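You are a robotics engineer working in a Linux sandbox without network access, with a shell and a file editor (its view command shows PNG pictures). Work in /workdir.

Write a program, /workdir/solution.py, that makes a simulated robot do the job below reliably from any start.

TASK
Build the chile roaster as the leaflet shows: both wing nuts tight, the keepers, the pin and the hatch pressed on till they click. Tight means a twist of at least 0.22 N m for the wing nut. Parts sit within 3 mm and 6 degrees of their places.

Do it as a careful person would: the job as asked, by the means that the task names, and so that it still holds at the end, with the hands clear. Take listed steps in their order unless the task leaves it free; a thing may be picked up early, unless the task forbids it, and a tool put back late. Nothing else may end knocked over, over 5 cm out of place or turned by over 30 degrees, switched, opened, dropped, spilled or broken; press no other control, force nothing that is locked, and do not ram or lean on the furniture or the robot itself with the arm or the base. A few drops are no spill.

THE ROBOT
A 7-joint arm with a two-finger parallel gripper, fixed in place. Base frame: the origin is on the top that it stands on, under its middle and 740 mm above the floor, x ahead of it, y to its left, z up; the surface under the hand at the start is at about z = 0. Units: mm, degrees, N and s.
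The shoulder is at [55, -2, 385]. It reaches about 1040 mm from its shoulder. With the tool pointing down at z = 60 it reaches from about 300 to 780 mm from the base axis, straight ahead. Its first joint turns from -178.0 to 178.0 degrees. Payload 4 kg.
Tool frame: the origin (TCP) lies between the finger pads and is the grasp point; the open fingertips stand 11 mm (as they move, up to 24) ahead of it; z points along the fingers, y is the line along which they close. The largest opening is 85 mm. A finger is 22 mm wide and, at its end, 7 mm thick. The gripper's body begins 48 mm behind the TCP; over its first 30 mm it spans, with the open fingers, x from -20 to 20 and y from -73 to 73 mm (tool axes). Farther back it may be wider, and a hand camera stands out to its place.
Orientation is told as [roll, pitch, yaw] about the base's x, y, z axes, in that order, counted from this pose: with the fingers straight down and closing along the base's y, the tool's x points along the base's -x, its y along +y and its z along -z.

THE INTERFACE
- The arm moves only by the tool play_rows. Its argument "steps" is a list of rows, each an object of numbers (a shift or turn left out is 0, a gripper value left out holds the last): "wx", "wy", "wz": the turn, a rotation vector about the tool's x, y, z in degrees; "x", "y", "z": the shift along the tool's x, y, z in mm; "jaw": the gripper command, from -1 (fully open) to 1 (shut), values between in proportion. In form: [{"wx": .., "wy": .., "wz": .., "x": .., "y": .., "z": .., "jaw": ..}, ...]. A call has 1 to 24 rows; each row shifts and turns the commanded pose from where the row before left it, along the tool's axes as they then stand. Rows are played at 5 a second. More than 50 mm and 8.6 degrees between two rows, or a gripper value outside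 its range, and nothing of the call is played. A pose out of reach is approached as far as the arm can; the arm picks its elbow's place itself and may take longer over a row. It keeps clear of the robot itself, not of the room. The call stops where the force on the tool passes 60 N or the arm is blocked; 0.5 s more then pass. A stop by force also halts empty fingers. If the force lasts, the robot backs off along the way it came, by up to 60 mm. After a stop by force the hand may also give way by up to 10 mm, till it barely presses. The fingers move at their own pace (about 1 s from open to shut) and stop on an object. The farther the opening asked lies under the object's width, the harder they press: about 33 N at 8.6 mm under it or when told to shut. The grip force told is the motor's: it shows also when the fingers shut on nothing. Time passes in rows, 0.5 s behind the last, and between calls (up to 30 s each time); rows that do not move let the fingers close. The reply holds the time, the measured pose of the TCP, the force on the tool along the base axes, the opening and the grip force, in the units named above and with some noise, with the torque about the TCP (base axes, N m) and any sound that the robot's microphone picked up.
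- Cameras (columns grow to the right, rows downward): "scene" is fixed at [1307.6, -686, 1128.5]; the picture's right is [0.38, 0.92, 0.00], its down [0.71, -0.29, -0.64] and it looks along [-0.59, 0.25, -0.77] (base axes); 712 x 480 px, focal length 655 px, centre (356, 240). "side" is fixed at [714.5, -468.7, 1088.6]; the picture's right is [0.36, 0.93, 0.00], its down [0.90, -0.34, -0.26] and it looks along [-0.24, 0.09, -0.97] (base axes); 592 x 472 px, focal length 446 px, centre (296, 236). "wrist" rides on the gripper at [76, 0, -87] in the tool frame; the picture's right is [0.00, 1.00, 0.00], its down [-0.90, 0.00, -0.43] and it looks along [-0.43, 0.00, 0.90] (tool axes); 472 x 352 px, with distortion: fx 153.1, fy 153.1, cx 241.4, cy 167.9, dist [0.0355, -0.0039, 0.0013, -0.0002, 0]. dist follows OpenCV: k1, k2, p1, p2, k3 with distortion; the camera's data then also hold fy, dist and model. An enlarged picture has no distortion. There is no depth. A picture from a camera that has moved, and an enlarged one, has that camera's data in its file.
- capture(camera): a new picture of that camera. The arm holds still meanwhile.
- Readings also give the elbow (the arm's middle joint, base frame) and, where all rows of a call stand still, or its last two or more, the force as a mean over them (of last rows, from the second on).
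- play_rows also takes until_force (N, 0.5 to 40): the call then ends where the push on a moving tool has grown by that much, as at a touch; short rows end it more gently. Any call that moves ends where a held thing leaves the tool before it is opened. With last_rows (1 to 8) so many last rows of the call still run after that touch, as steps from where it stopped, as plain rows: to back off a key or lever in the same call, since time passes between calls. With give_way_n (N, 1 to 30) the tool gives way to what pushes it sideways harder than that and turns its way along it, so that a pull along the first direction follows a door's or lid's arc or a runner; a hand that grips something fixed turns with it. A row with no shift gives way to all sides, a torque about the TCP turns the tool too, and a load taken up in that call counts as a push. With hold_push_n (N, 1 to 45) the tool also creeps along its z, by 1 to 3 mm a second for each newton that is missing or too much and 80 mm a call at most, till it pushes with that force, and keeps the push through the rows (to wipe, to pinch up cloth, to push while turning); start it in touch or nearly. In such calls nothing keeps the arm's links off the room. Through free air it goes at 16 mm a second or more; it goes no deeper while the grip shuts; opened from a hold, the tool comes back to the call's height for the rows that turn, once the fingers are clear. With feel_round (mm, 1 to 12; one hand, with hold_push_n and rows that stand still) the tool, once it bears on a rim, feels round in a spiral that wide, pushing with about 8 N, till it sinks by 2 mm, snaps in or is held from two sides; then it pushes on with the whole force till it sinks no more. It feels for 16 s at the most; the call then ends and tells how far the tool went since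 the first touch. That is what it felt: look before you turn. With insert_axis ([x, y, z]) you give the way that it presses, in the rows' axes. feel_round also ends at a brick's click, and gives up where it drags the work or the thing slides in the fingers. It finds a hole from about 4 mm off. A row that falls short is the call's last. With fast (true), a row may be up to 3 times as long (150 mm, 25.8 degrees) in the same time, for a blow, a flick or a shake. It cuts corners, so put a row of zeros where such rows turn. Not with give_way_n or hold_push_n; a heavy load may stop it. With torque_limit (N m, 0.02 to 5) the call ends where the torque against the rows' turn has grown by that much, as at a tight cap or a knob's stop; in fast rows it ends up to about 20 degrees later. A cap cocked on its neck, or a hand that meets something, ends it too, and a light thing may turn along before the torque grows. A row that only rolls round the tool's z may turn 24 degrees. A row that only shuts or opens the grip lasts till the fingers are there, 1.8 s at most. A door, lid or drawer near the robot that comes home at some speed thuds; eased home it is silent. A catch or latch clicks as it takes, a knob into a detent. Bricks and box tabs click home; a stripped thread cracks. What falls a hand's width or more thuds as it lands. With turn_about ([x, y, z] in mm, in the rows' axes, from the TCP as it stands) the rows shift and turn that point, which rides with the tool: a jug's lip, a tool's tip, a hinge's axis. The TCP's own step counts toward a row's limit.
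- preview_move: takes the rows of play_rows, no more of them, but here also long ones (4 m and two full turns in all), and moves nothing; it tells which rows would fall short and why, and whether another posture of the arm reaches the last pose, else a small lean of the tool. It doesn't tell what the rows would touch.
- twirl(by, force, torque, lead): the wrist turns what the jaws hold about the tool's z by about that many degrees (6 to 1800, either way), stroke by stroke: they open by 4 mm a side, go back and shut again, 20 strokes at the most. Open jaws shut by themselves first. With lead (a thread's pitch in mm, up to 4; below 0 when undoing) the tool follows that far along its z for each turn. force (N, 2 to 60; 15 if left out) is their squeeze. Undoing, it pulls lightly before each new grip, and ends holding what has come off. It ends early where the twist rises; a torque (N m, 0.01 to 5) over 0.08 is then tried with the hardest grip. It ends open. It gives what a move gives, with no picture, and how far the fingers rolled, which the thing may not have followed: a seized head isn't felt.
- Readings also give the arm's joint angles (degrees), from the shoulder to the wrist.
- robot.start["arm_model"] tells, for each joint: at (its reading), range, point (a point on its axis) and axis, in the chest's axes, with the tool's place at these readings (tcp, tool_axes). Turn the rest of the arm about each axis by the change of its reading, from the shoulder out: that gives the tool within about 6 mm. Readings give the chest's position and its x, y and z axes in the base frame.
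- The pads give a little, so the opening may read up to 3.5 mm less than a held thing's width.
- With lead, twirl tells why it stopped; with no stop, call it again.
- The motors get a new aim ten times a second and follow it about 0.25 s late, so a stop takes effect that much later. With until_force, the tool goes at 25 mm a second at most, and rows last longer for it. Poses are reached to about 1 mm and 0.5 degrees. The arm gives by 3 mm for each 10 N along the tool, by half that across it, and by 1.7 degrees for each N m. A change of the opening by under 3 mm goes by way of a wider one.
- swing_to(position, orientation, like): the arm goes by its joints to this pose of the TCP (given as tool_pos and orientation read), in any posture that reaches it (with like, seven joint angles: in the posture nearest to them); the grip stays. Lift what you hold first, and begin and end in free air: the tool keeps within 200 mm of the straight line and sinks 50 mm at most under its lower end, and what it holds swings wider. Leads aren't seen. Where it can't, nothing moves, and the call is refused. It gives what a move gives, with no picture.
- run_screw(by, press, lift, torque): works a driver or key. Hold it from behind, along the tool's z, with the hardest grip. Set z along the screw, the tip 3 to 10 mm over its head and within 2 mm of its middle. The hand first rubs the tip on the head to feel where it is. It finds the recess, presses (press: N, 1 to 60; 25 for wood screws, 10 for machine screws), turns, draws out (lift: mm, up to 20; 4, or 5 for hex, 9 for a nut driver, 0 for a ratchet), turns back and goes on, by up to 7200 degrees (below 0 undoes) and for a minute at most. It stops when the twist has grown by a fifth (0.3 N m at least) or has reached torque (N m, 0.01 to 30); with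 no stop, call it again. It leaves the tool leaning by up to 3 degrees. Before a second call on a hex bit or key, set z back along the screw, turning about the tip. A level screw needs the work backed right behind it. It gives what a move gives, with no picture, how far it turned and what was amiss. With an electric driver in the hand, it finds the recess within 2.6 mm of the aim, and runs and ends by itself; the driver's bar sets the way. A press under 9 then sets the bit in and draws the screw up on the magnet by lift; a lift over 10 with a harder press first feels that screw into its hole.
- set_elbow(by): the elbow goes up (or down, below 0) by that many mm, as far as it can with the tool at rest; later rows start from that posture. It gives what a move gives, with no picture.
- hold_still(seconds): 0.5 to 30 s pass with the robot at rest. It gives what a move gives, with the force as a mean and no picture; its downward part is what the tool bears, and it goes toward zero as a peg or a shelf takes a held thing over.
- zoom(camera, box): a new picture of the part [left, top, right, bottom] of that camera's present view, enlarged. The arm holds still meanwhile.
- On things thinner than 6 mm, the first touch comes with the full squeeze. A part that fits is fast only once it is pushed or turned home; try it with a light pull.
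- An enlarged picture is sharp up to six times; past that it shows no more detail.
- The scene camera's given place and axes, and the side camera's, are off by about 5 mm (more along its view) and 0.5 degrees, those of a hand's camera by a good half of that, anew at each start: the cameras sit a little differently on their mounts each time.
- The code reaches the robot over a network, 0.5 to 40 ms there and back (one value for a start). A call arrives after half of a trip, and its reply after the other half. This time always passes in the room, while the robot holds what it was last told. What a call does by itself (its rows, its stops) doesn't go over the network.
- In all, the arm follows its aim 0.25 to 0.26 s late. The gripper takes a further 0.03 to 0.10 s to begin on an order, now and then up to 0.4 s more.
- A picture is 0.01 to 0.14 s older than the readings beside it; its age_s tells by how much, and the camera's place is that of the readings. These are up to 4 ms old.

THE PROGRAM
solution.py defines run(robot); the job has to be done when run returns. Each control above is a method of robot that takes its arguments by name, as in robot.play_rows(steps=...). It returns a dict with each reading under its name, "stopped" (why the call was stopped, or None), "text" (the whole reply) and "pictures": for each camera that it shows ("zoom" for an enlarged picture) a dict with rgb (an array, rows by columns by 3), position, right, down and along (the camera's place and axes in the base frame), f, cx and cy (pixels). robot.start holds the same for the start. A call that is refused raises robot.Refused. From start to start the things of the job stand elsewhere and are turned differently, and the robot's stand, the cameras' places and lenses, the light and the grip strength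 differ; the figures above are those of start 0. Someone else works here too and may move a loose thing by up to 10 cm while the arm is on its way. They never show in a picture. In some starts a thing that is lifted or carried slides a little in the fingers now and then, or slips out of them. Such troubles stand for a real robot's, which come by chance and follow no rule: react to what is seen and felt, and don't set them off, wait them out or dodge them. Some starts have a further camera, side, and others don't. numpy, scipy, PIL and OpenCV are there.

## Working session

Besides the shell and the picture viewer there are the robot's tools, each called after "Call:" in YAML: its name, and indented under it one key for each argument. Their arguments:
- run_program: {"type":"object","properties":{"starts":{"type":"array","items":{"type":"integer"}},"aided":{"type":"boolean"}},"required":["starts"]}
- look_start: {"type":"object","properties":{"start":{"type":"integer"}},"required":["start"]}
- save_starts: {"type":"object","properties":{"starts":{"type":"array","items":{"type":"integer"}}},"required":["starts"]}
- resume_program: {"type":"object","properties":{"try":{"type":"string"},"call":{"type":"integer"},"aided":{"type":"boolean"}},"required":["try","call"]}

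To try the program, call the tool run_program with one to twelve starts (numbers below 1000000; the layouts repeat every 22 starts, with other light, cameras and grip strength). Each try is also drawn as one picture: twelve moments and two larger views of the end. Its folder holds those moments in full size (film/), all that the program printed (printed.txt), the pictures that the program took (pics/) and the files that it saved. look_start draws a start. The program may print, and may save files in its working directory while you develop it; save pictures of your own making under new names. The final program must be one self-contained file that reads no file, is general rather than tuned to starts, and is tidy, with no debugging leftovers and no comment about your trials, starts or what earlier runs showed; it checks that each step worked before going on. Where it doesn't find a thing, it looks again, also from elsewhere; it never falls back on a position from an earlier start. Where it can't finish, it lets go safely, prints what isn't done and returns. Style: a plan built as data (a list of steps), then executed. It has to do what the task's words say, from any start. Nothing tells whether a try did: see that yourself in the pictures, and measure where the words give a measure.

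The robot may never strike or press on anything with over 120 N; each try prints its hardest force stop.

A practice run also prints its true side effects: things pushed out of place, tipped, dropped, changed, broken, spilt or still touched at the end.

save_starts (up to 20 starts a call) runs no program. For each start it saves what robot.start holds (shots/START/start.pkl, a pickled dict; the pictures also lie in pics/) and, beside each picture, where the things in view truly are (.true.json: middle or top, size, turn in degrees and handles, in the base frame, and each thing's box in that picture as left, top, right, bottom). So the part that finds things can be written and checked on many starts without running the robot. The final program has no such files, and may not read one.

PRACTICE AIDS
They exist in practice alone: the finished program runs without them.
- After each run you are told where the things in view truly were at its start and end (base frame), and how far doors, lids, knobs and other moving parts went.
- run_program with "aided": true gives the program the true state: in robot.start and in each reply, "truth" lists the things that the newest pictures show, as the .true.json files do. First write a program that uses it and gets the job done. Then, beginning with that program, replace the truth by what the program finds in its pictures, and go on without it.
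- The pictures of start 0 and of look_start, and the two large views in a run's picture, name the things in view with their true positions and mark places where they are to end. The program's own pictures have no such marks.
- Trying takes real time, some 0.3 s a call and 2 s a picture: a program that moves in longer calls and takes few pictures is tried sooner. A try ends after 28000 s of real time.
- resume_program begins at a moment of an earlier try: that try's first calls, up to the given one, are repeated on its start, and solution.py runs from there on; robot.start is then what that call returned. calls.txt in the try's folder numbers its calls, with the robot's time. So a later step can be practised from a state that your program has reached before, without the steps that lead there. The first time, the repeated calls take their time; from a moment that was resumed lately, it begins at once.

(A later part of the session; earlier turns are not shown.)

```bash
cd /workdir && cat src/f_search.py src/g_survey.py
```

```text
# ----------------------------------------------------------------------------
# Finding a part anywhere: many guesses, judged by colours and edges, then fitted.
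# ----------------------------------------------------------------------------

ON_TABLE = (0.3, 0.3, 8, 6, 6, 0.2)
ANYHOW = (8, 8, 8, 6, 6, 6)
LOOKALIKES = {"drum": (X, 60), "keeper": (Y, 90)}
EDGE_SAMPLES = 48
BEARINGS = np.array([apply(turn(Z, 137.5 * i), (np.sqrt(1 - z * z), 0, z)) for i, z in enumerate(np.linspace(-0.99, 0.99, 120))])

# Brightness, redness and yellowness against the table, and how much they vary.
PAINTS = {
    "dark": ((0.33, -0.02, -0.05), (0.2, 0.14, 0.2)), "red": ((0.55, 0.85, 0.05), (0.4, 0.35, 0.25)),
    "gold": ((0.7, 0.18, 0.7), (0.5, 0.16, 0.33)), "wood": ((0.72, 0.23, 0.27), (0.4, 0.12, 0.15)),
    "steel": ((0.9, -0.02, -0.07), (0.55, 0.1, 0.15)), "mesh": ((0.7, -0.01, -0.03), (0.5, 0.1, 0.15)),
    "tan": ((0.8, 0.04, 0.0), (0.4, 0.09, 0.12)), "paper": ((0.8, 0.0, 0.0), (0.6, 0.2, 0.2)),
}


def tints(rgb):
    return np.dstack([rgb.mean(2), np.log(rgb[..., 0] / rgb[..., 1]), np.log(rgb[..., 1] / rgb[..., 2])])


@functools.cache
def sketches(shape):
    """What is seen of a shape from each bearing: points on edges and faces, the edges' directions, the faces' paints."""
    (P, D, *_, fine), (S, N, materials) = shape.edges, shape.skin
    names, paint, count = np.unique(materials, return_inverse=True, return_counts=True)
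    points, directions, paints = [], [], []
    for bearing in BEARINGS:
        eye = shape.middle + 700 * bearing
        i, rim = shape.facing(eye)
        i = evenly(np.repeat(i, (1 + rim[i]) * ~fine[i]), 150)
        i = evenly(i[~shape.hides(P[i], eye)], EDGE_SAMPLES)
        share = np.cumsum(np.maximum(0, N @ bearing) / np.sqrt(count[paint]))
        j = np.searchsorted(share, np.linspace(0.005, 0.995, 80) * share[-1])
        j = evenly(j[~shape.hides(S[j], eye)], 16)
        points.append(np.vstack([P[i], S[j]]).T), directions.append(D[i].T), paints.append(paint[j])
    return np.float32(points), np.float32(directions), np.array(paints), names


class Clues:
    """The colours and edges of one view, at grain mm to the pixel, without what the scenery explains."""

    def __init__(self, view, scenery, grain=1.2):
        self.view, self.painted = view, {}
        depth = view.project(view.lift(view.size / 2, 0))[1]
        self.scale = min(1.0, depth / view.f / grain)
        self.per_mm = self.scale * view.f / depth
        self.rgb = cv2.resize(view.rgb, None, fx=self.scale, fy=self.scale, interpolation=cv2.INTER_AREA)
        rgb = self.rgb[::4, ::4].astype(np.float32) + 8
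        light, red, yellow = tints(rgb).transpose(2, 0, 1)
        pale = (np.abs(red - 0.04) < 0.12) & (np.abs(yellow - 0.08) < 0.17) | (light == light.max())
        self.white = np.median(rgb[pale & (light >= np.median(light[pale]))], 0)
        image = cv2.GaussianBlur(np.sqrt(self.rgb.astype(np.float32) + 12), (0, 0), 0.7)
        gx, gy = (cv2.Sobel(image, -1, *order) / 8 for order in ((1, 0), (0, 1)))
        self.slopes = cv2.merge([part.sum(2) for part in (gx * gx + gy * gy, gy * gy - gx * gx, -2 * gx * gy)])
        self.free = np.pad(np.ones(np.subtract(self.rgb.shape[:2], 2), np.uint8), 1)
        for shape, pose in view.blockers:
            self.hide(shape, pose, wholly=True)
        for shape, pose in scenery:
            self.hide(shape, pose)

    def paint(self, material):
        """How well each pixel's colour suits this material, from 0 to 255."""
        if material not in self.painted:
            mean, spread = np.float32(PAINTS[material])
            rgb = cv2.GaussianBlur(self.rgb, (0, 0), 0.7).astype(np.float32) + 8
            miss = norm((tints(rgb / self.white) - mean) / spread) / 1.2
            self.painted[material] = (255 / (1 + np.square(miss * miss * miss))).astype(np.uint8)
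        return self.painted[material]

    def pixels(self, points):
        return np.clip((self.view.project(points)[0] + 0.5) * self.scale - 0.5, -2e4, 2e4).round().astype(np.int32)

    def hide(self, shape, pose, wholly=False):
        """Takes a known thing out of the search: its outlines, and what has its colour within them."""
        for material, corners in [*shape.pieces, *((None, line) for line, _ in shape.marks)]:
            points = apply(pose, corners)
            if self.view.project(points)[1].max() > 1:
                hull = cv2.convexHull(self.pixels(points))
                if wholly or material == "paper":
                    cv2.fillConvexPoly(self.free, hull, 0)
                elif material:
                    self.free[cv2.fillConvexPoly(np.zeros_like(self.free), hull, 255) & cv2.erode(self.paint(material), None) > 40] = 0
                cv2.polylines(self.free, [hull], True, 0, int(4 * self.per_mm) + 1)

    def prepare(self, shape):
        """Works out the maps by which guesses at this shape are judged: edge directions, compact blobs and paints."""
        blur, slopes = float(np.clip(shape.radius / 25, 1.0, 4.0) * self.per_mm), self.slopes * self.free[..., None]
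        size, mix, diagonal = cv2.split(cv2.GaussianBlur(slopes, (0, 0), blur))
        self.slant = (mix + 1j * diagonal) * self.free / (size + 0.08 / blur)
        window = int(1.5 * shape.radius * self.per_mm) + 1
        size, mix, diagonal = cv2.split(cv2.blur(slopes, (window, window)))
        self.compact = np.clip((size - np.hypot(mix, diagonal)) / (size + 1 / window) / 0.3, 0, 1)
        self.shape, self.paints = shape, np.array([self.paint(name) * self.free for name in sketches(shape)[3]])

    def seeds(self, material, count, rng):
        """Random pixels of this colour in blobs that no known thing explains."""
        weight = np.cumsum(self.free * self.compact ** 3 * self.paint(material), dtype=float)
        rows, columns = np.unravel_index(np.searchsorted(weight, rng.random(count) * weight[-1]), self.free.shape)
        return (np.c_[columns, rows] + 0.5) / self.scale - 0.5

    def judge(self, poses):
        """For each pose: how its edges agree and how much they count, then the same for its colours."""
        view, (points, directions, paints, _) = self.view, sketches(self.shape)
        to_camera = inverse(view.pose) @ poses
        eye = -np.einsum("hji,hj->hi", to_camera[:, :3, :3], to_camera[:, :3, 3])
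        k = ((eye - self.shape.middle) @ BEARINGS.T).argmax(1)
        (cx, cy), f = (view.centre + 0.5) * self.scale, view.f * self.scale
        lens = np.float32([[f, 0, cx], [0, f, cy], [0, 0, 1]] @ to_camera[:, :3])
        u, v, depth = (lens[..., :3] @ points[k] + lens[..., 3:]).transpose(1, 0, 2)
        u, v = u / np.maximum(depth, 1), v / np.maximum(depth, 1)
        rows, columns = self.free.shape
        at = np.clip(v, 0, rows - 1).astype(np.int32) * columns + np.clip(u, 0, columns - 1).astype(np.int32)
        du, dv, dw = (lens[..., :3] @ directions[k]).transpose(1, 0, 2)
        n, free = EDGE_SAMPLES, self.free.take(at)
        du, dv, seen = du - u[:, :n] * dw, dv - v[:, :n] * dw, self.slant.take(at[:, :n])
        slant = np.array([du * du - dv * dv, 2 * du * dv]) / (du * du + dv * dv + 1e-6)
        slant -= 0.7 * slant.mean(2, keepdims=True)
        edges = seen.real * slant[0] + seen.imag * slant[1]
        colours = self.paints.take(at[:, n:] + paints[k] * rows * columns) * self.compact.take(at[:, n:])
        return np.array([edges.mean(1), 0.1 + 0.9 * free[:, :n].mean(1), colours.mean(1) / 255, 0.1 + 0.9 * free[:, n:].mean(1)])


def likeness(clues, poses):
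    """How much the views look as if the shape stood at each pose."""
    sums = np.hstack([sum(clue.judge(part) for clue in clues) for part in np.array_split(poses, len(poses) // 1000 + 1)])
    return np.maximum(0, sums[0] / sums[1]) * sums[2] / sums[3]


def moves(turns, shifts):
    T = np.tile(ORIGIN, (len(turns), 1, 1))
    T[:, :3, :3], T[:, :3, 3] = Rotation.from_rotvec(turns, degrees=True).as_matrix(), shifts
    return T


def guesses(kind, clues, rng, count=13000):
    """Resting poses, on the table or on something, that put a point of the part on a pixel of its colour."""
    rests = np.array(FIRM_RESTS[kind][:1] + FIRM_RESTS[kind] + OTHER_RESTS[kind])
    P, _, materials = SHAPES[kind].skin
    key = min(set(materials), key=list(PAINTS).index)
    poses, n = [], count * min(3, len(rests)) // len(clues)
    for clue in clues:
        heights = 125 * rng.random((n, 1)) ** 2 * (rng.random((n, 1)) < 0.2 * (kind in GRIPS))
        T = moves(rng.uniform(-180, 180, (n, 1)) * Z, heights * Z) @ rests[rng.integers(len(rests), size=n)]
        points = np.einsum("nij,nj->ni", T[:, :3, :3], rng.choice(P[materials == key], n)) + T[:, :3, 3]
        T[:, :3, 3] += clue.view.lift(clue.seeds(key, n, rng), points[:, 2:]) - points
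        poses.append(T)
    return np.concatenate(poses)


def climb(shape, clues, poses, rng, may_tip):
    """Improves the most promising of the poses; returns the best few, and whether each has left its rest."""
    def floors(poses):
        return (poses[:, 2, :3] @ shape.corners.T).min(1) + poses[:, 2, 3]

    poses = poses[np.argsort(-likeness(clues, poses))[:1500]]
    cells = np.c_[poses[:, :3, 3] / (0.4 * shape.radius), poses[:, :3, :3].reshape(-1, 9) / 0.6].round()
    poses = np.tile(poses[np.sort(np.unique(cells, axis=0, return_index=True)[1])[:60]], (2, 1, 1))
    loose = may_tip & ((np.arange(len(poses)) < len(poses) / 2) | (floors(poses) > 0.5))
    for size, keep in ((1, 80), (0.7, 50), (0.5, 36), (0.4, 30), (0.3, 24), (0.2, 24), (0.12, 24)):
        children = 2400 // len(poses)
        free = np.repeat(loose, children)
        noise = size * rng.normal(size=(len(free), 6)) * np.where(free[:, None], 0.7, (0, 0, 1, 1, 1, 0))
        noise[::children] = 0
        parents = np.repeat(poses, children, 0)
        middles = parents[:, :3, :3] @ shape.middle + parents[:, :3, 3]
        parents[:, :3, 3] -= middles
        trials = moves(noise[:, :3] * np.clip(600 / shape.radius, 3, 14), middles + noise[:, 3:] * (3 + shape.radius / 20)) @ parents
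        trials[:, 2, 3] -= np.minimum(0, floors(trials)) * free
        scores = likeness(clues, trials).reshape(len(poses), children) * np.where(loose, 0.85, 1)[:, None]
        best = np.argsort(-scores.max(1))[:keep]
        poses, loose = trials[best * children + scores[best].argmax(1)], loose[best]
    return poses, loose


def right_way_up(kind, body, views, scenery):
    """Of the turns of a part that look much alike, the one that fits best; upright wins a close call."""
    axis, step = LOOKALIKES.get(kind, (Z, 360))
    poses = [body.pose @ turn_about(body.shape.middle, axis, angle) for angle in range(step, 360, step)]
    bodies = [Body(body.shape, shift(0, 0, lowest(body.parts) - lowest([(body.shape, pose)])) @ pose, body.doubt) for pose in poses]
    for other in bodies:
        fit([other], views, scenery, reach=2)
    return max([body, *bodies], key=lambda body: body.support + 0.04 * (body.pose[2, 2] > 0.9)).pose


def locate(kind, clues, scenery, allowed, poses=None):
    """How sure the best fit of a part of this kind among the allowed places is, and its pose."""
    shape, rng, views = SHAPES[kind], np.random.default_rng(0), [clue.view for clue in clues]
    for clue in clues:
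        clue.prepare(shape)
    poses = guesses(kind, clues, rng) if poses is None else poses
    poses = poses[allowed(poses[:, :3, :3] @ shape.middle + poses[:, :3, 3])]
    tried, found = [], []
    for pose, loose in zip(*climb(shape, clues, poses, rng, kind in GRIPS)) if len(poses) else ():
        alike = [was for other, was in tried if shape.distance(apply(inverse(other) @ pose, shape.cloud)).max() < 3]
        if len(tried) < 7 and loose not in alike and all(gap(shape, pose, *other, 0) > -2.5 for other in scenery if kind in GRIPS):
            tried.append((pose, loose))
            body = Body(shape, pose, ANYHOW if loose else ON_TABLE)
            fit([body], views, scenery, reach=3 + shape.radius / 25)
            look = likeness(clues, body.pose[None])[0]
            DBG.append((kind, loose, body.support, body.samples, look, body.pose))
            found.append((body.support * look ** 0.25 * (0.9 if loose else 1), body))
    score, body = max(found, key=lambda option: option[0], default=(0.0, None))
    return score, body and right_way_up(kind, body, views, scenery)


# ----------------------------------------------------------------------------
# Taking stock of the table: at the start, and whenever something is amiss.
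# ----------------------------------------------------------------------------

STOCK = ["base", "leaflet", "drum", "holder", "upright", "upright", "spreader", "hatch", "crank", "keeper", "keeper", "pin", "nut", "nut"]
MAYBE, LIKELY, SURE = 0.3, 0.45, 0.62
ALL_CLEAR = 135.0    # nothing of the kit stands this high on the table
LOOKOUTS = [[(-320, 0), (0, 0), (320, 0)], [(470, 60), (160, -130), (-160, -130), (-470, 60)], [(-300, 130), (0, 130), (300, 130)]]


class Survey:
    def __init__(self, eyes):
        self.eyes, self.cell, self.arm = eyes, eyes.cell, eyes.arm

    def missing(self):
        return [kind for i, kind in enumerate(STOCK) if STOCK[:i].count(kind) >= len(self.cell.every(kind))]

    def spot(self, kind, clues, scenery):
        """How sure it is that the clues show a thing of this kind, and its pose."""
        cell, poses, rng = self.cell, None, np.random.default_rng(0)
        around = cell.one("base").pose if cell.every("base") else shift(450, 0, 0) @ turn(Z, 90)
        if kind == "leaflet":
            sides = around @ moves(rng.choice([0, 180], (8000, 1)) * Z, 0)
            poses = sides @ moves(rng.uniform(-35, 35, (8000, 1)) * Z, rng.uniform((-220, 110, 0), (220, 420, 0), (8000, 3)))
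        bounds = (750, 480) if kind == "base" else (640, 520 if kind == "leaflet" else 400)
        score, pose = locate(kind, clues, scenery, lambda points: (np.abs(apply(inverse(around), points)[:, :2]) < bounds).all(1), poses)
        note("spot", kind, score, pose is not None and apply(pose, SHAPES[kind].middle), pose is not None and pose[2, :3])
        return score, pose

    def look_closer(self, thing, score):
        """Finds a doubtful thing anew in close pictures; returns how sure it is then."""
        if not any(self.eyes.go_and_see(thing, distance, ALL_CLEAR) for distance in (270, 330, 400)):
            return score
        scenery = self.cell.scenery(thing)
        clues = [Clues(view, scenery, 0.7) for view in self.eyes.close_ups(thing, 85)]
        near, pose = locate(thing.kind, clues, scenery, lambda points: norm(points - thing.middle) < 30 + thing.shape.radius / 2)
        note("closer", thing.kind, near, pose is not None and apply(pose, thing.shape.middle), pose is not None and pose[2, :3])
        if near > LIKELY:
            thing.pose = pose
        return (score + 2 * near) / 3

    def add(self, kind, clues, doubtful=False):
        """Adds a thing of this kind that the clues show plainly or, if doubtful, that a closer look bears out."""
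        cell, masks, found = self.cell, [clue.free.copy() for clue in clues], False
        for _ in range(3 if doubtful else 1):
            score, pose = self.spot(kind, clues, cell.scenery())
            if score < MAYBE:
                break
            thing = Thing(kind, pose, cell.one("stand") if kind == "base" else None)
            cell.things.append(thing)
            if doubtful:
                found = self.look_closer(thing, score) > LIKELY
            else:
                found = score > (LIKELY if kind in ("base", "leaflet") else SURE) and thing.lies_flat
            if found:
                break
            cell.things.remove(thing)
            for clue in clues:
                clue.hide(thing.shape, pose, wholly=True)
        for clue, mask in zip(clues, masks):
            clue.free = mask
            if found:
                clue.hide(thing.shape, thing.pose)
        return found

    def first_look(self):
        """Finds the base and the leaflet well enough for the arm to move; returns the fixed cameras' views."""
        cell, arm = self.cell, self.arm
        for height in (350, 450, 550):
            arm.move(placed(arm.pose, (*arm.pose[:2, 3], max(arm.pose[2, 3], height))), rest=2)
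            views = [self.eyes.panorama(name) for name in self.eyes.fixed]
            for view in views if height == 350 else [*views, self.eyes.panorama("wrist")]:
                clues = [Clues(view, cell.scenery())]
                if all(self.add(kind, clues) for kind in self.missing() if kind in ("base", "leaflet")):
                    return views
        raise Setback(f"the {self.missing()[0]} isn't found")

    def calibrate(self):
        """Corrects the hand's camera, and places the base, by views of it from several sides."""
        eyes, base, views = self.eyes, self.cell.one("base"), []
        for spin in np.array([110, 0, -110]) * (1 if self.arm.joints[6] < 0 else -1):
            if any(eyes.go_and_see(base, distance, ALL_CLEAR, [spin * share]) for share in (1, 0.7) for distance in (290, 360)):
                views.append(eyes.zoom("wrist", base.corners, 25))
        body = Body(base.shape, base.pose, (0.02, 0.02, 3, 15, 15, 0.05))
        fit([body], views, self.cell.scenery(base), reach=30)
        fit([body], views, self.cell.scenery(base), [eyes.cameras["wrist"]], 10)
        trace("calibrate", [body], views, [base.pose])
        if len(views) < 2 or body.support < SEEN:
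            raise Setback("the hand's camera doesn't see the base")
        base.pose = body.pose

    def align(self, views, kinds, reach):
        """Corrects the fixed cameras by the things of these kinds."""
        things = [thing for kind in kinds for thing in self.cell.every(kind) if thing.lies_flat]
        bodies = [Body(thing.shape, thing.pose, (0.01,) * 6 if thing.host else (0.02, 0.02, 2, 4, 4, 0.05)) for thing in things]
        fit(bodies, views, self.cell.scenery(*things), [self.eyes.cameras[name] for name in self.eyes.fixed], reach)
        trace("align", bodies, views, [thing.pose for thing in things])
        for thing, body in zip(things, bodies):
            thing.pose = body.pose

    def look_down_on(self, places, distance=420):
        """The hand's views of these places on the table."""
        patches = [Thing("spreader", placed(self.cell.one("base").pose, (*place[:2], 125))) for place in places]
        return [self.eyes.panorama("wrist") for patch in patches if self.eyes.go_and_see(patch, distance - 125, ALL_CLEAR + 30)]

    def tour(self, lookouts):
        places = apply(self.cell.one("base").pose, prism(lookouts, 2, [0]))
        return self.look_down_on(min(places, places[::-1], key=lambda order: norm(order[0] - self.arm.pose[:3, 3])))

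    def search(self, views, kinds=STOCK, rounds=(False, True)):
        clues = [Clues(view, self.cell.scenery()) for view in views] if self.missing() else []
        for doubtful in rounds:
            for kind in self.missing():
                if kind in kinds:
                    self.add(kind, clues, doubtful)

    def search_on(self):
        """Looks again from other places for as long as something is missing."""
        for lookouts in LOOKOUTS[::-1]:
            if self.missing():
                self.search(self.tour(lookouts) + [self.eyes.panorama(name) for name in self.eyes.fixed])

    def begin(self):
        cell = self.cell
        cell.things = cell.every("stand")
        views = self.first_look()
        self.calibrate()
        self.align(views, ["base"], 30)
        views += self.tour(LOOKOUTS[0])
        base, leaflet = cell.one("base"), cell.one("leaflet")
        score, pose = self.spot("leaflet", [Clues(view, cell.scenery(leaflet)) for view in views], cell.scenery(leaflet))
        leaflet.pose = pose if score > LIKELY else leaflet.pose
        if leaflet.pose[:3, 0] @ base.pose[:3, 0] < 0:
            base.pose = base.pose @ turn(Z, 180)
        large = ["base", "drum", "holder", "upright", "spreader", "hatch"]
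        self.search(views, large, [False])
        self.align(views, large, 6)
        self.search(views)
        self.search_on()
        cell.table = ConvexHull([thing.middle[:2] for thing in cell.things]).equations
        keep_views(views)

    def recheck(self, place):
        """Checks the build and the loose things against new views round this place, and finds what has moved."""
        cell, eyes, base = self.cell, self.eyes, self.cell.one("base")
        views = self.look_down_on([place], 330) + [eyes.panorama(name) for name in eyes.fixed]
        if not eyes.refit_build(views):
            loose = cell.scenery(*(thing for thing in cell.things if thing.host))
            score, pose = self.spot("base", [Clues(view, loose) for view in views], loose)
            if score > MAYBE:
                cell.move(base, pose if pose[:3, 0] @ base.pose[:3, 0] > 0 else pose @ turn(Z, 180))
                eyes.refit_build(views)
        for thing in [thing for thing in cell.things if thing.kind not in ("stand", "base", "leaflet") and thing.lies_flat]:
            body = eyes.refit(thing, views, (0.01,) * 6, reach=2)
            if body.samples > 40 and body.support < SEEN:
                cell.things.remove(thing)
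        self.search(views)
        self.search_on()
```

```bash
cd /workdir && cat dev/core.py dev/hooks.py dev/dry.py dev/t_why.py dev/ed.py dev/mont.py; ls runs | tail -25
```

```text
import os; os.environ['OMP_NUM_THREADS']='1'; os.environ['OPENBLAS_NUM_THREADS']='1'
import resource,glob,pickle,sys,time
sys.path.insert(0,'/workdir/dev')
for _f in sorted(glob.glob('/workdir/src/*.py')): exec(compile(open(_f).read(),_f,'exec'))
exec(open('/workdir/dev/viz.py').read())
np.set_printoptions(precision=1,suppress=True,linewidth=170)
exec(open('/workdir/dev/hooks.py').read())
import json,re
_N=[0]; _F=[None]; LOG=[sys.stdout]
def note(*a):
    f=_F[0]; t=f.arm.reply['time'] if f else 0
    def r(x):
        if isinstance(x,(float,np.floating)): return f'{x:.2f}'.rstrip('0').rstrip('.')
        if isinstance(x,np.ndarray): return '['+' '.join(r(float(v)) for v in x.ravel())+']'
        if isinstance(x,(tuple,list)): return '('+' '.join(r(v) for v in x)+')'
        return str(x)[:110]
    print(f'{t:.0f}',*[r(x) for x in a],flush=True,file=LOG[0])
def trace(tag,bodies,views,before):
    _N[0]+=1
    if _F[0] is None: return
    for b,p in list(zip(bodies,before))[:1]:
        note(f'fit{_N[0]}',tag,'d',b.axes.T@(apply(b.pose,b.shape.middle)-apply(p,b.shape.middle)),'r',b.axes.T@rotvec(b.pose@inverse(p)),'sup',b.support,b.samples)
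    ims=[overlay(v,[p for b in bodies for p in b.parts]) for v in views]
    if ims: mont(ims,f'fit{_N[0]:03d}.jpg',len(ims),(472,352),False)
KIND={'roaster base':'base','roaster upright':'upright','flame spreader':'spreader','mesh drum':'drum','crank':'crank','wing nut':'nut','axle keeper':'keeper','drum hatch':'hatch','linch pin':'pin','crank holder':'holder','chile roaster leaflet':'leaflet'}
def true_things(T):
    out=[]
    for t in T:
        k=KIND[t['name']]; c=np.array(t['centre'],float); R=turn(Z,t['yaw']); sh=SHAPES[k]
        if k=='leaflet': P=placed(R,(c[0],c[1],0))@shift(0,-96,0)
        elif k=='pin' and t['tilt']>170: P=placed(R@turn(X,180),(c[0],c[1],37.2))
        elif k=='pin' and t['tilt']>20: P=shift(c)@R@turn(X,t['tilt'])@shift(0,0,-18.6)
        elif k=='crank' and t['tilt']>20: P=shift(c)@R@turn(X,t['tilt'])@shift(-sh.middle)
        elif k=='crank': P=shift(c)@R@shift(-sh.middle)
        else: P=placed(R,(c[0],c[1],0))@shift(-sh.middle[0],0,-sh.low[2] if k!='base' else 0)
        out.append(Thing(k,P))
    return out
def seed(f,robot):
    """things from the saved truth of the layout whose base is nearest"""
    from truth import truth
    tp=np.array(robot.start['tool_pos'])
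    s=min(range(20),key=lambda s:norm(np.array(pickle.load(open(f'/workdir/shots/{s}/start.pkl','rb'))['tool_pos'])-tp))
    T=truth(s)
    if not any('leaflet' in t['name'] for t in T): T+= [LEAF[s]] if s in LEAF else []
    f.cell.things+=true_things(T); f.layout=s
    b=f.cell.one('base'); b.host=f.cell.one("stand")
    if f.cell.every('leaflet') and f.cell.one('leaflet').pose[:3,0]@b.pose[:3,0]<0: b.pose=b.pose@turn(Z,180)
    f.parts['base']=b; f.cell.table=ConvexHull(np.vstack([t.middle[:2] for t in f.cell.things])).equations
    note('layout',s,sorted(t.kind for t in f.cell.things))
LEAF={}
def save(f,tag):
    c=f.cell; ix=lambda t:None if t is None or t not in c.things else c.things.index(t)
    if c.held or not f.parts: return
    pickle.dump(dict(things=[(t.kind,t.pose,ix(t.host)) for t in c.things],fix={k:x.fix for k,x in f.eyes.cameras.items()},start=f.first,aim=f.arm.aim,tag=tag,
        pos=f.arm.reply['tool_pos'],table=c.table,parts={k:ix(t) for k,t in f.parts.items()}),open(f"ck_{f.arm.reply['time']:.1f}.pkl",'wb'))
    note('CHECKPOINT',tag,f.arm.reply['time'],'cpu',round(time.process_time()),'rss',resource.getrusage(resource.RUSAGE_SELF).ru_maxrss//1024)
def restore(f,d):
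    T=f.cell.things=[Thing(k,p) for k,p,_ in d['things']]
    for t,(_,_,h) in zip(T,d['things']): t.host=None if h is None else T[h]
    for k,x in d['fix'].items(): f.eyes.cameras[k].fix=x
    f.parts={k:T[i] for k,i in d['parts'].items()}; f.cell.table=d['table']; f.first=d['start']; f.tag=d['tag']
def begin(robot):
    st=robot.start; LOG[0]=open('log.txt','w')
    if st['time']==0:
        f=Fitter(robot); _F[0]=f; f.first=st; f.tag=None; return f
    c=[pickle.load(open(p,'rb')) for p in sorted(glob.glob(f"/workdir/runs/*/ck_*.pkl")) if abs(float(p.split('ck_')[1][:-4])-st['time'])<8]
    d=min(c[::-1],key=lambda d:round(norm(np.array(d['pos'])-st['tool_pos'])))
    robot.start=d['start']; f=Fitter(robot); _F[0]=f; f.arm.take(st,d['aim']); restore(f,d)
    note('RESUMED',d['tag']); return f
DBG=[]
def keep_views(views):
    mont([overlay(v,_F[0].cell.scenery()[1:]) for v in views],'survey.jpg',2,(1000,700),False)
    names={id(c):n for n,c in _F[0].eyes.cameras.items()}
    pickle.dump([dict(name=names[id(v.camera)],rgb=cv2.imencode('.png',v.rgb)[1],given=v.given,f=v.f,centre=v.centre,fix=v.camera.fix,blockers=[p for s,p in v.blockers]) for v in views],open('views.pkl','wb'))
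"""dry run: planning only, with a kinematic stand-in for the robot"""
exec(open('/workdir/dev/core.py').read())
from truth import truth
import traceback
class Fake:
    class Refused(Exception): pass
    def __init__(s,start): s.start=start; s.t=0
    def reply(s,stopped=None):
        o=Rotation.from_matrix((s.pose@DOWN)[:3,:3]).as_euler('xyz',degrees=True)
        return dict(time=s.t,tool_pos=s.pose[:3,3].tolist(),orientation=o.tolist(),ft_force=[0,0,0],wrist_torque=[0,0,0],width=s.width,stopped=stopped,text='',**{'joint angles':list(s.q)})
    def check(s,what):
        c=s.f.cell; sh=[(hand_at(s.width),s.pose)]
        r=c.room(sh,1,s.skip())
        if c.held and not s.inserting: r=min(r,c.room([(c.held.shape,s.pose@c.in_hand)],1,[t for t in c.things if apart(c.held.pose,s.pose@c.in_hand)[0]<45 and False]) if apart(s.f.source.pose,s.pose@c.in_hand)[0]>s.f.source.stroke+5 else 1)
        if r<0.3: s.warn.add(f'{s.step}:{what}:touch')
        if not c.arm_is_free(s.q,60): s.warn.add(f'{s.step}:{what}:arm')
    def skip(s): return s.target
    def play_rows(s,steps,**o):
        assert 1<=len(steps)<=24
        for r in steps:
            d=np.array([r.get(k,0) for k in 'xyz']); w=np.array([r.get(k,0) for k in ('wx','wy','wz')]); m=3 if o.get('fast') else 1
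            assert norm(d)<=50*m and (norm(w)<=8.6*m or norm(w[:2])<1e-3 and abs(w[2])<=24),(r,o)
            s.pose=s.pose@shift(d)@turn(w); s.t+=max(.2,norm(d)/25 if 'until_force' in o else 0)
            if 'jaw' in r: s.width=max((1-r['jaw'])*42.5,s.stop_at if r['jaw']>0.99 or s.width>=s.stop_at>0 else 0)
            q=posture(s.pose)
            if q is None: s.warn.add(f'{s.step}:unreach')
            else:
                if abs(roll(q)-roll(s.q))>100: s.warn.add(f'{s.step}:rolljump')
                s.q=q
            if norm(d)+norm(w)>0: s.check(sys._getframe(3).f_code.co_name+'/'+sys._getframe(4).f_code.co_name)
        s.t+=.5
        return s.reply()
    def swing_to(s,position,orientation,like):
        s.t+=np.abs(np.array(like)-s.q).max()/25+.5; s.q=np.array(like); s.pose=link_poses(s.q)[2]
        s.pose=placed(ORIGIN,position); s.pose[:3,:3]=Rotation.from_euler('xyz',orientation,degrees=True).as_matrix()@DOWN[:3,:3]
        return s.reply()
def setup(layout,ck=None):
    run=[r for r in sorted(glob.glob('runs/03[5-9]_start*')) if int(r.split('start')[1])%22==layout][0]
    d=pickle.load(open(ck or sorted(glob.glob(run+'/ck_*.pkl'))[0],'rb'))
    r=Fake(d['start']); f=Fitter(r); restore(f,d); r.f=f; r.pose=d['aim']; r.q=posture(r.pose); r.width=85.; r.stop_at=0; r.warn=set(); r.target=[]; r.inserting=False; r.step=''; r.routes=[]
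    f.arm.take(r.reply(),r.pose); _F[0]=f
    e=f.eyes; e.confirm=lambda t:None; e.sight=lambda:None
    e.examine=lambda t:e.come_to_see(t)
    def inspect(t,st): t.pose=st.pose; e.come_to_see(t); r.inserting=False; r.target=[]
    e.inspect=inspect
    pick=f.pick
    def pick2(t): r.stop_at=f.grip.width; r.target=[t]; r.inserting=False; r.routes.append(f"{angle_between((t.pose@f.grip.pose)[:3,2],-Z):.0f}>{angle_between((f.goal.pose@f.grip.pose)[:3,2],-Z):.0f}"); pick(t)
    f.pick=pick2
    def push(st,force,past):
        r.inserting=True; f.arm.line(shift(st.way*f.offset(st)[0])@f.arm.aim,2.5,until_force=force); f.arm.sounds=['snap']; return 0
    f.push=push
    return r,f
def nutjob(r,f,step,seat):
    nut=f.parts[step.nut]; j=NutJob(f,nut); j.look=lambda:True; j.total=0; n=0; used=collections.Counter(); r.target=[nut]; r.inserting=True
    stroke=j.stroke
    while j.total<400 and n<25:
        j.find_nut(); h,a,b=j.best_stroke(False); r.stop_at=3 if h.bears==SNUG else 14; stroke(h,a,b); n+=1
    out=f'{n/j.total*180:.1f}/half'
    bad=''
    for a in range(-90,90,15):
        nut.pose=j.seat@turn(Z,a)
        try: h,s0,s1=j.best_stroke(True); bad+=('P' if h.press else 'T' if h.bears==TIGHT else 'c' if h.gain>=0 else 'h').swapcase() if s0-s1+min(0,h.gain)<25 else ('P' if h.press else 'T' if h.bears==TIGHT else 'C' if h.gain>=0 else 'H')
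        except Setback: bad+='-'
    f.parts[step.name]=nut
    return out+':'+bad.replace('C','C')
if __name__=='__main__':
  LOG[0]=open('/dev/null','w') if '-v' not in sys.argv else sys.stdout
  for L in [int(a) for a in sys.argv[1:] if a.isdigit()]:
    r,f=setup(L); out=[]; t0=time.time(); T=true_things(truth(L))
    err=[(min([norm((o.middle-t.middle)) for o in T if o.kind==t.kind] or [0]),t.kind) for t in f.cell.things if t.kind not in ('stand','leaflet')]
    out.append('err%.1f%s'%max(err))
    for st in PLAN[1:]:
        r.step=st.name.replace(' ','_'); r.routes=[]; t1=time.time()
        try:
            if isinstance(st,Tighten):
                if '-n' in sys.argv: out.append(nutjob(r,f,st,0))
                else: f.parts[st.name]=f.parts[st.nut]; f.parts[st.nut].pose=f.parts[st.nut].pose@shift(0,0,-6)
            else: st.do(f); out.append(st.kind[:3]+':'+','.join(r.routes))
        except Setback as e:
            out.append(f'[{st.name}: {e}]')
            if '-v' in sys.argv: traceback.print_exc()
            if isinstance(st,Fit):
                t=f.cell.held or [t for t in f.cell.every(st.kind) if not t.host][0]; f.cell.held=None
                t.host=f.parts[st.host]; t.pose=t.host.pose@st.place; f.parts[st.name]=t
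        if time.time()-t1>8: out[-1]+=f'({time.time()-t1:.0f}s)'
    print(L,*out,f'sim {r.t:.0f}',*sorted(r.warn),flush=True)
__name__='x'; exec(open('/workdir/dev/dry.py').read())
L=int(sys.argv[1]); r,f=setup(L); c=f.cell; LOG[0]=open('/dev/null','w')
for st in PLAN[1:]:
    if st.name==sys.argv[2]: break
    if isinstance(st,Tighten): f.parts[st.name]=1
    else: st.do(f)
for t in [t for t in c.every(st.kind) if not t.host]:
    print(t.middle,t.pose[:3,:3].round(2).tolist(),c.free_spots(t))
    src=Station(c.one('stand'),t.pose); n=collections.Counter()
    for g in GRIPS[t.kind]:
        tool=t.pose@g.pose; lean=angle_between(tool[:3,2],-Z)
        if lean>66: continue
        why='suit' if not suits(t.kind,g) else 'table' if lowest([(hand_at(g.width+1),tool),(hand_at(g.width+g.spare),tool)])<1.4 else 'reach' if posture(tool) is None else 'other' if awkwardness(c,t,src,g) is None else 'OK'
        n[(g.width,int(round(lean/15)*15),why)]+=1
    print(sorted(n.items()))
def sub(path, a, b):
    path='/workdir/'+path
    s=open(path).read(); assert a in s,(path,a); open(path,'w').write(s.replace(a,b,1))
def cut(path, a, b, new):
    """replace from marker a up to (not including) marker b; b=None: to the end"""
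    path='/workdir/'+path
    s=open(path).read(); i=s.index(a); j=len(s) if b is None else s.index(b,i+1); open(path,'w').write(s[:i]+new+s[j:])
import sys
from PIL import Image, ImageDraw
def mont(files,out,cols=2,size=None,label=True):
    ims=[Image.open(f).convert('RGB') if isinstance(f,str) else Image.fromarray(f) for f in files]
    w,h=size or ims[0].size
    rows=(len(ims)+cols-1)//cols
    M=Image.new('RGB',(w*cols,h*rows))
    for i,im in enumerate(ims):
        s=min(w/im.size[0],h/im.size[1])
        im=im.resize((int(im.size[0]*s),int(im.size[1]*s)),Image.LANCZOS) if s!=1 else im
        if label:
            ImageDraw.Draw(im).text((3,3),files[i].replace('runs/','').replace('/pics','')[-34:] if isinstance(files[i],str) else str(i),fill=(255,0,255))
        M.paste(im,((i%cols)*w,(i//cols)*h))
    M.save(out)
if __name__=='__main__':
    out,cols,w,h=sys.argv[1:5]
    mont(sys.argv[5:],out,int(cols),(int(w),int(h)))
033_start48
033_start49
033_start51
033_start53
033_start55
035_start66
035_start68
035_start69
035_start70
035_start72
035_start74
035_start76
036_start78
036_start79
036_start80
036_start81
036_start82
036_start83
036_start84
037_start67
037_start71
037_start73
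037_start75
037_start77
037_start85
```

```bash
cd /workdir && python dev/mont.py /tmp/m.jpg 3 660 445 shots/0/pics/*scene.png shots/1/pics/*scene.png shots/4/pics/*scene.png shots/11/pics/*scene.png shots/13/pics/*scene.png shots/14/pics/*scene.png; ls shots/0 shots/0/pics runs/035_start66
```

```text
runs/035_start66:
calls.txt
ck_91.2.pkl
film
film.png
fit001.jpg
fit002.jpg
fit003.jpg
pics
printed.txt
solution.py
survey.jpg
views.pkl

shots/0:
pics
start.pkl

shots/0/pics:
000_scene.json
000_scene.png
000_scene.true.json
000_side.json
000_side.png
000_side.true.json
000_wrist.json
000_wrist.png
000_wrist.true.json
```

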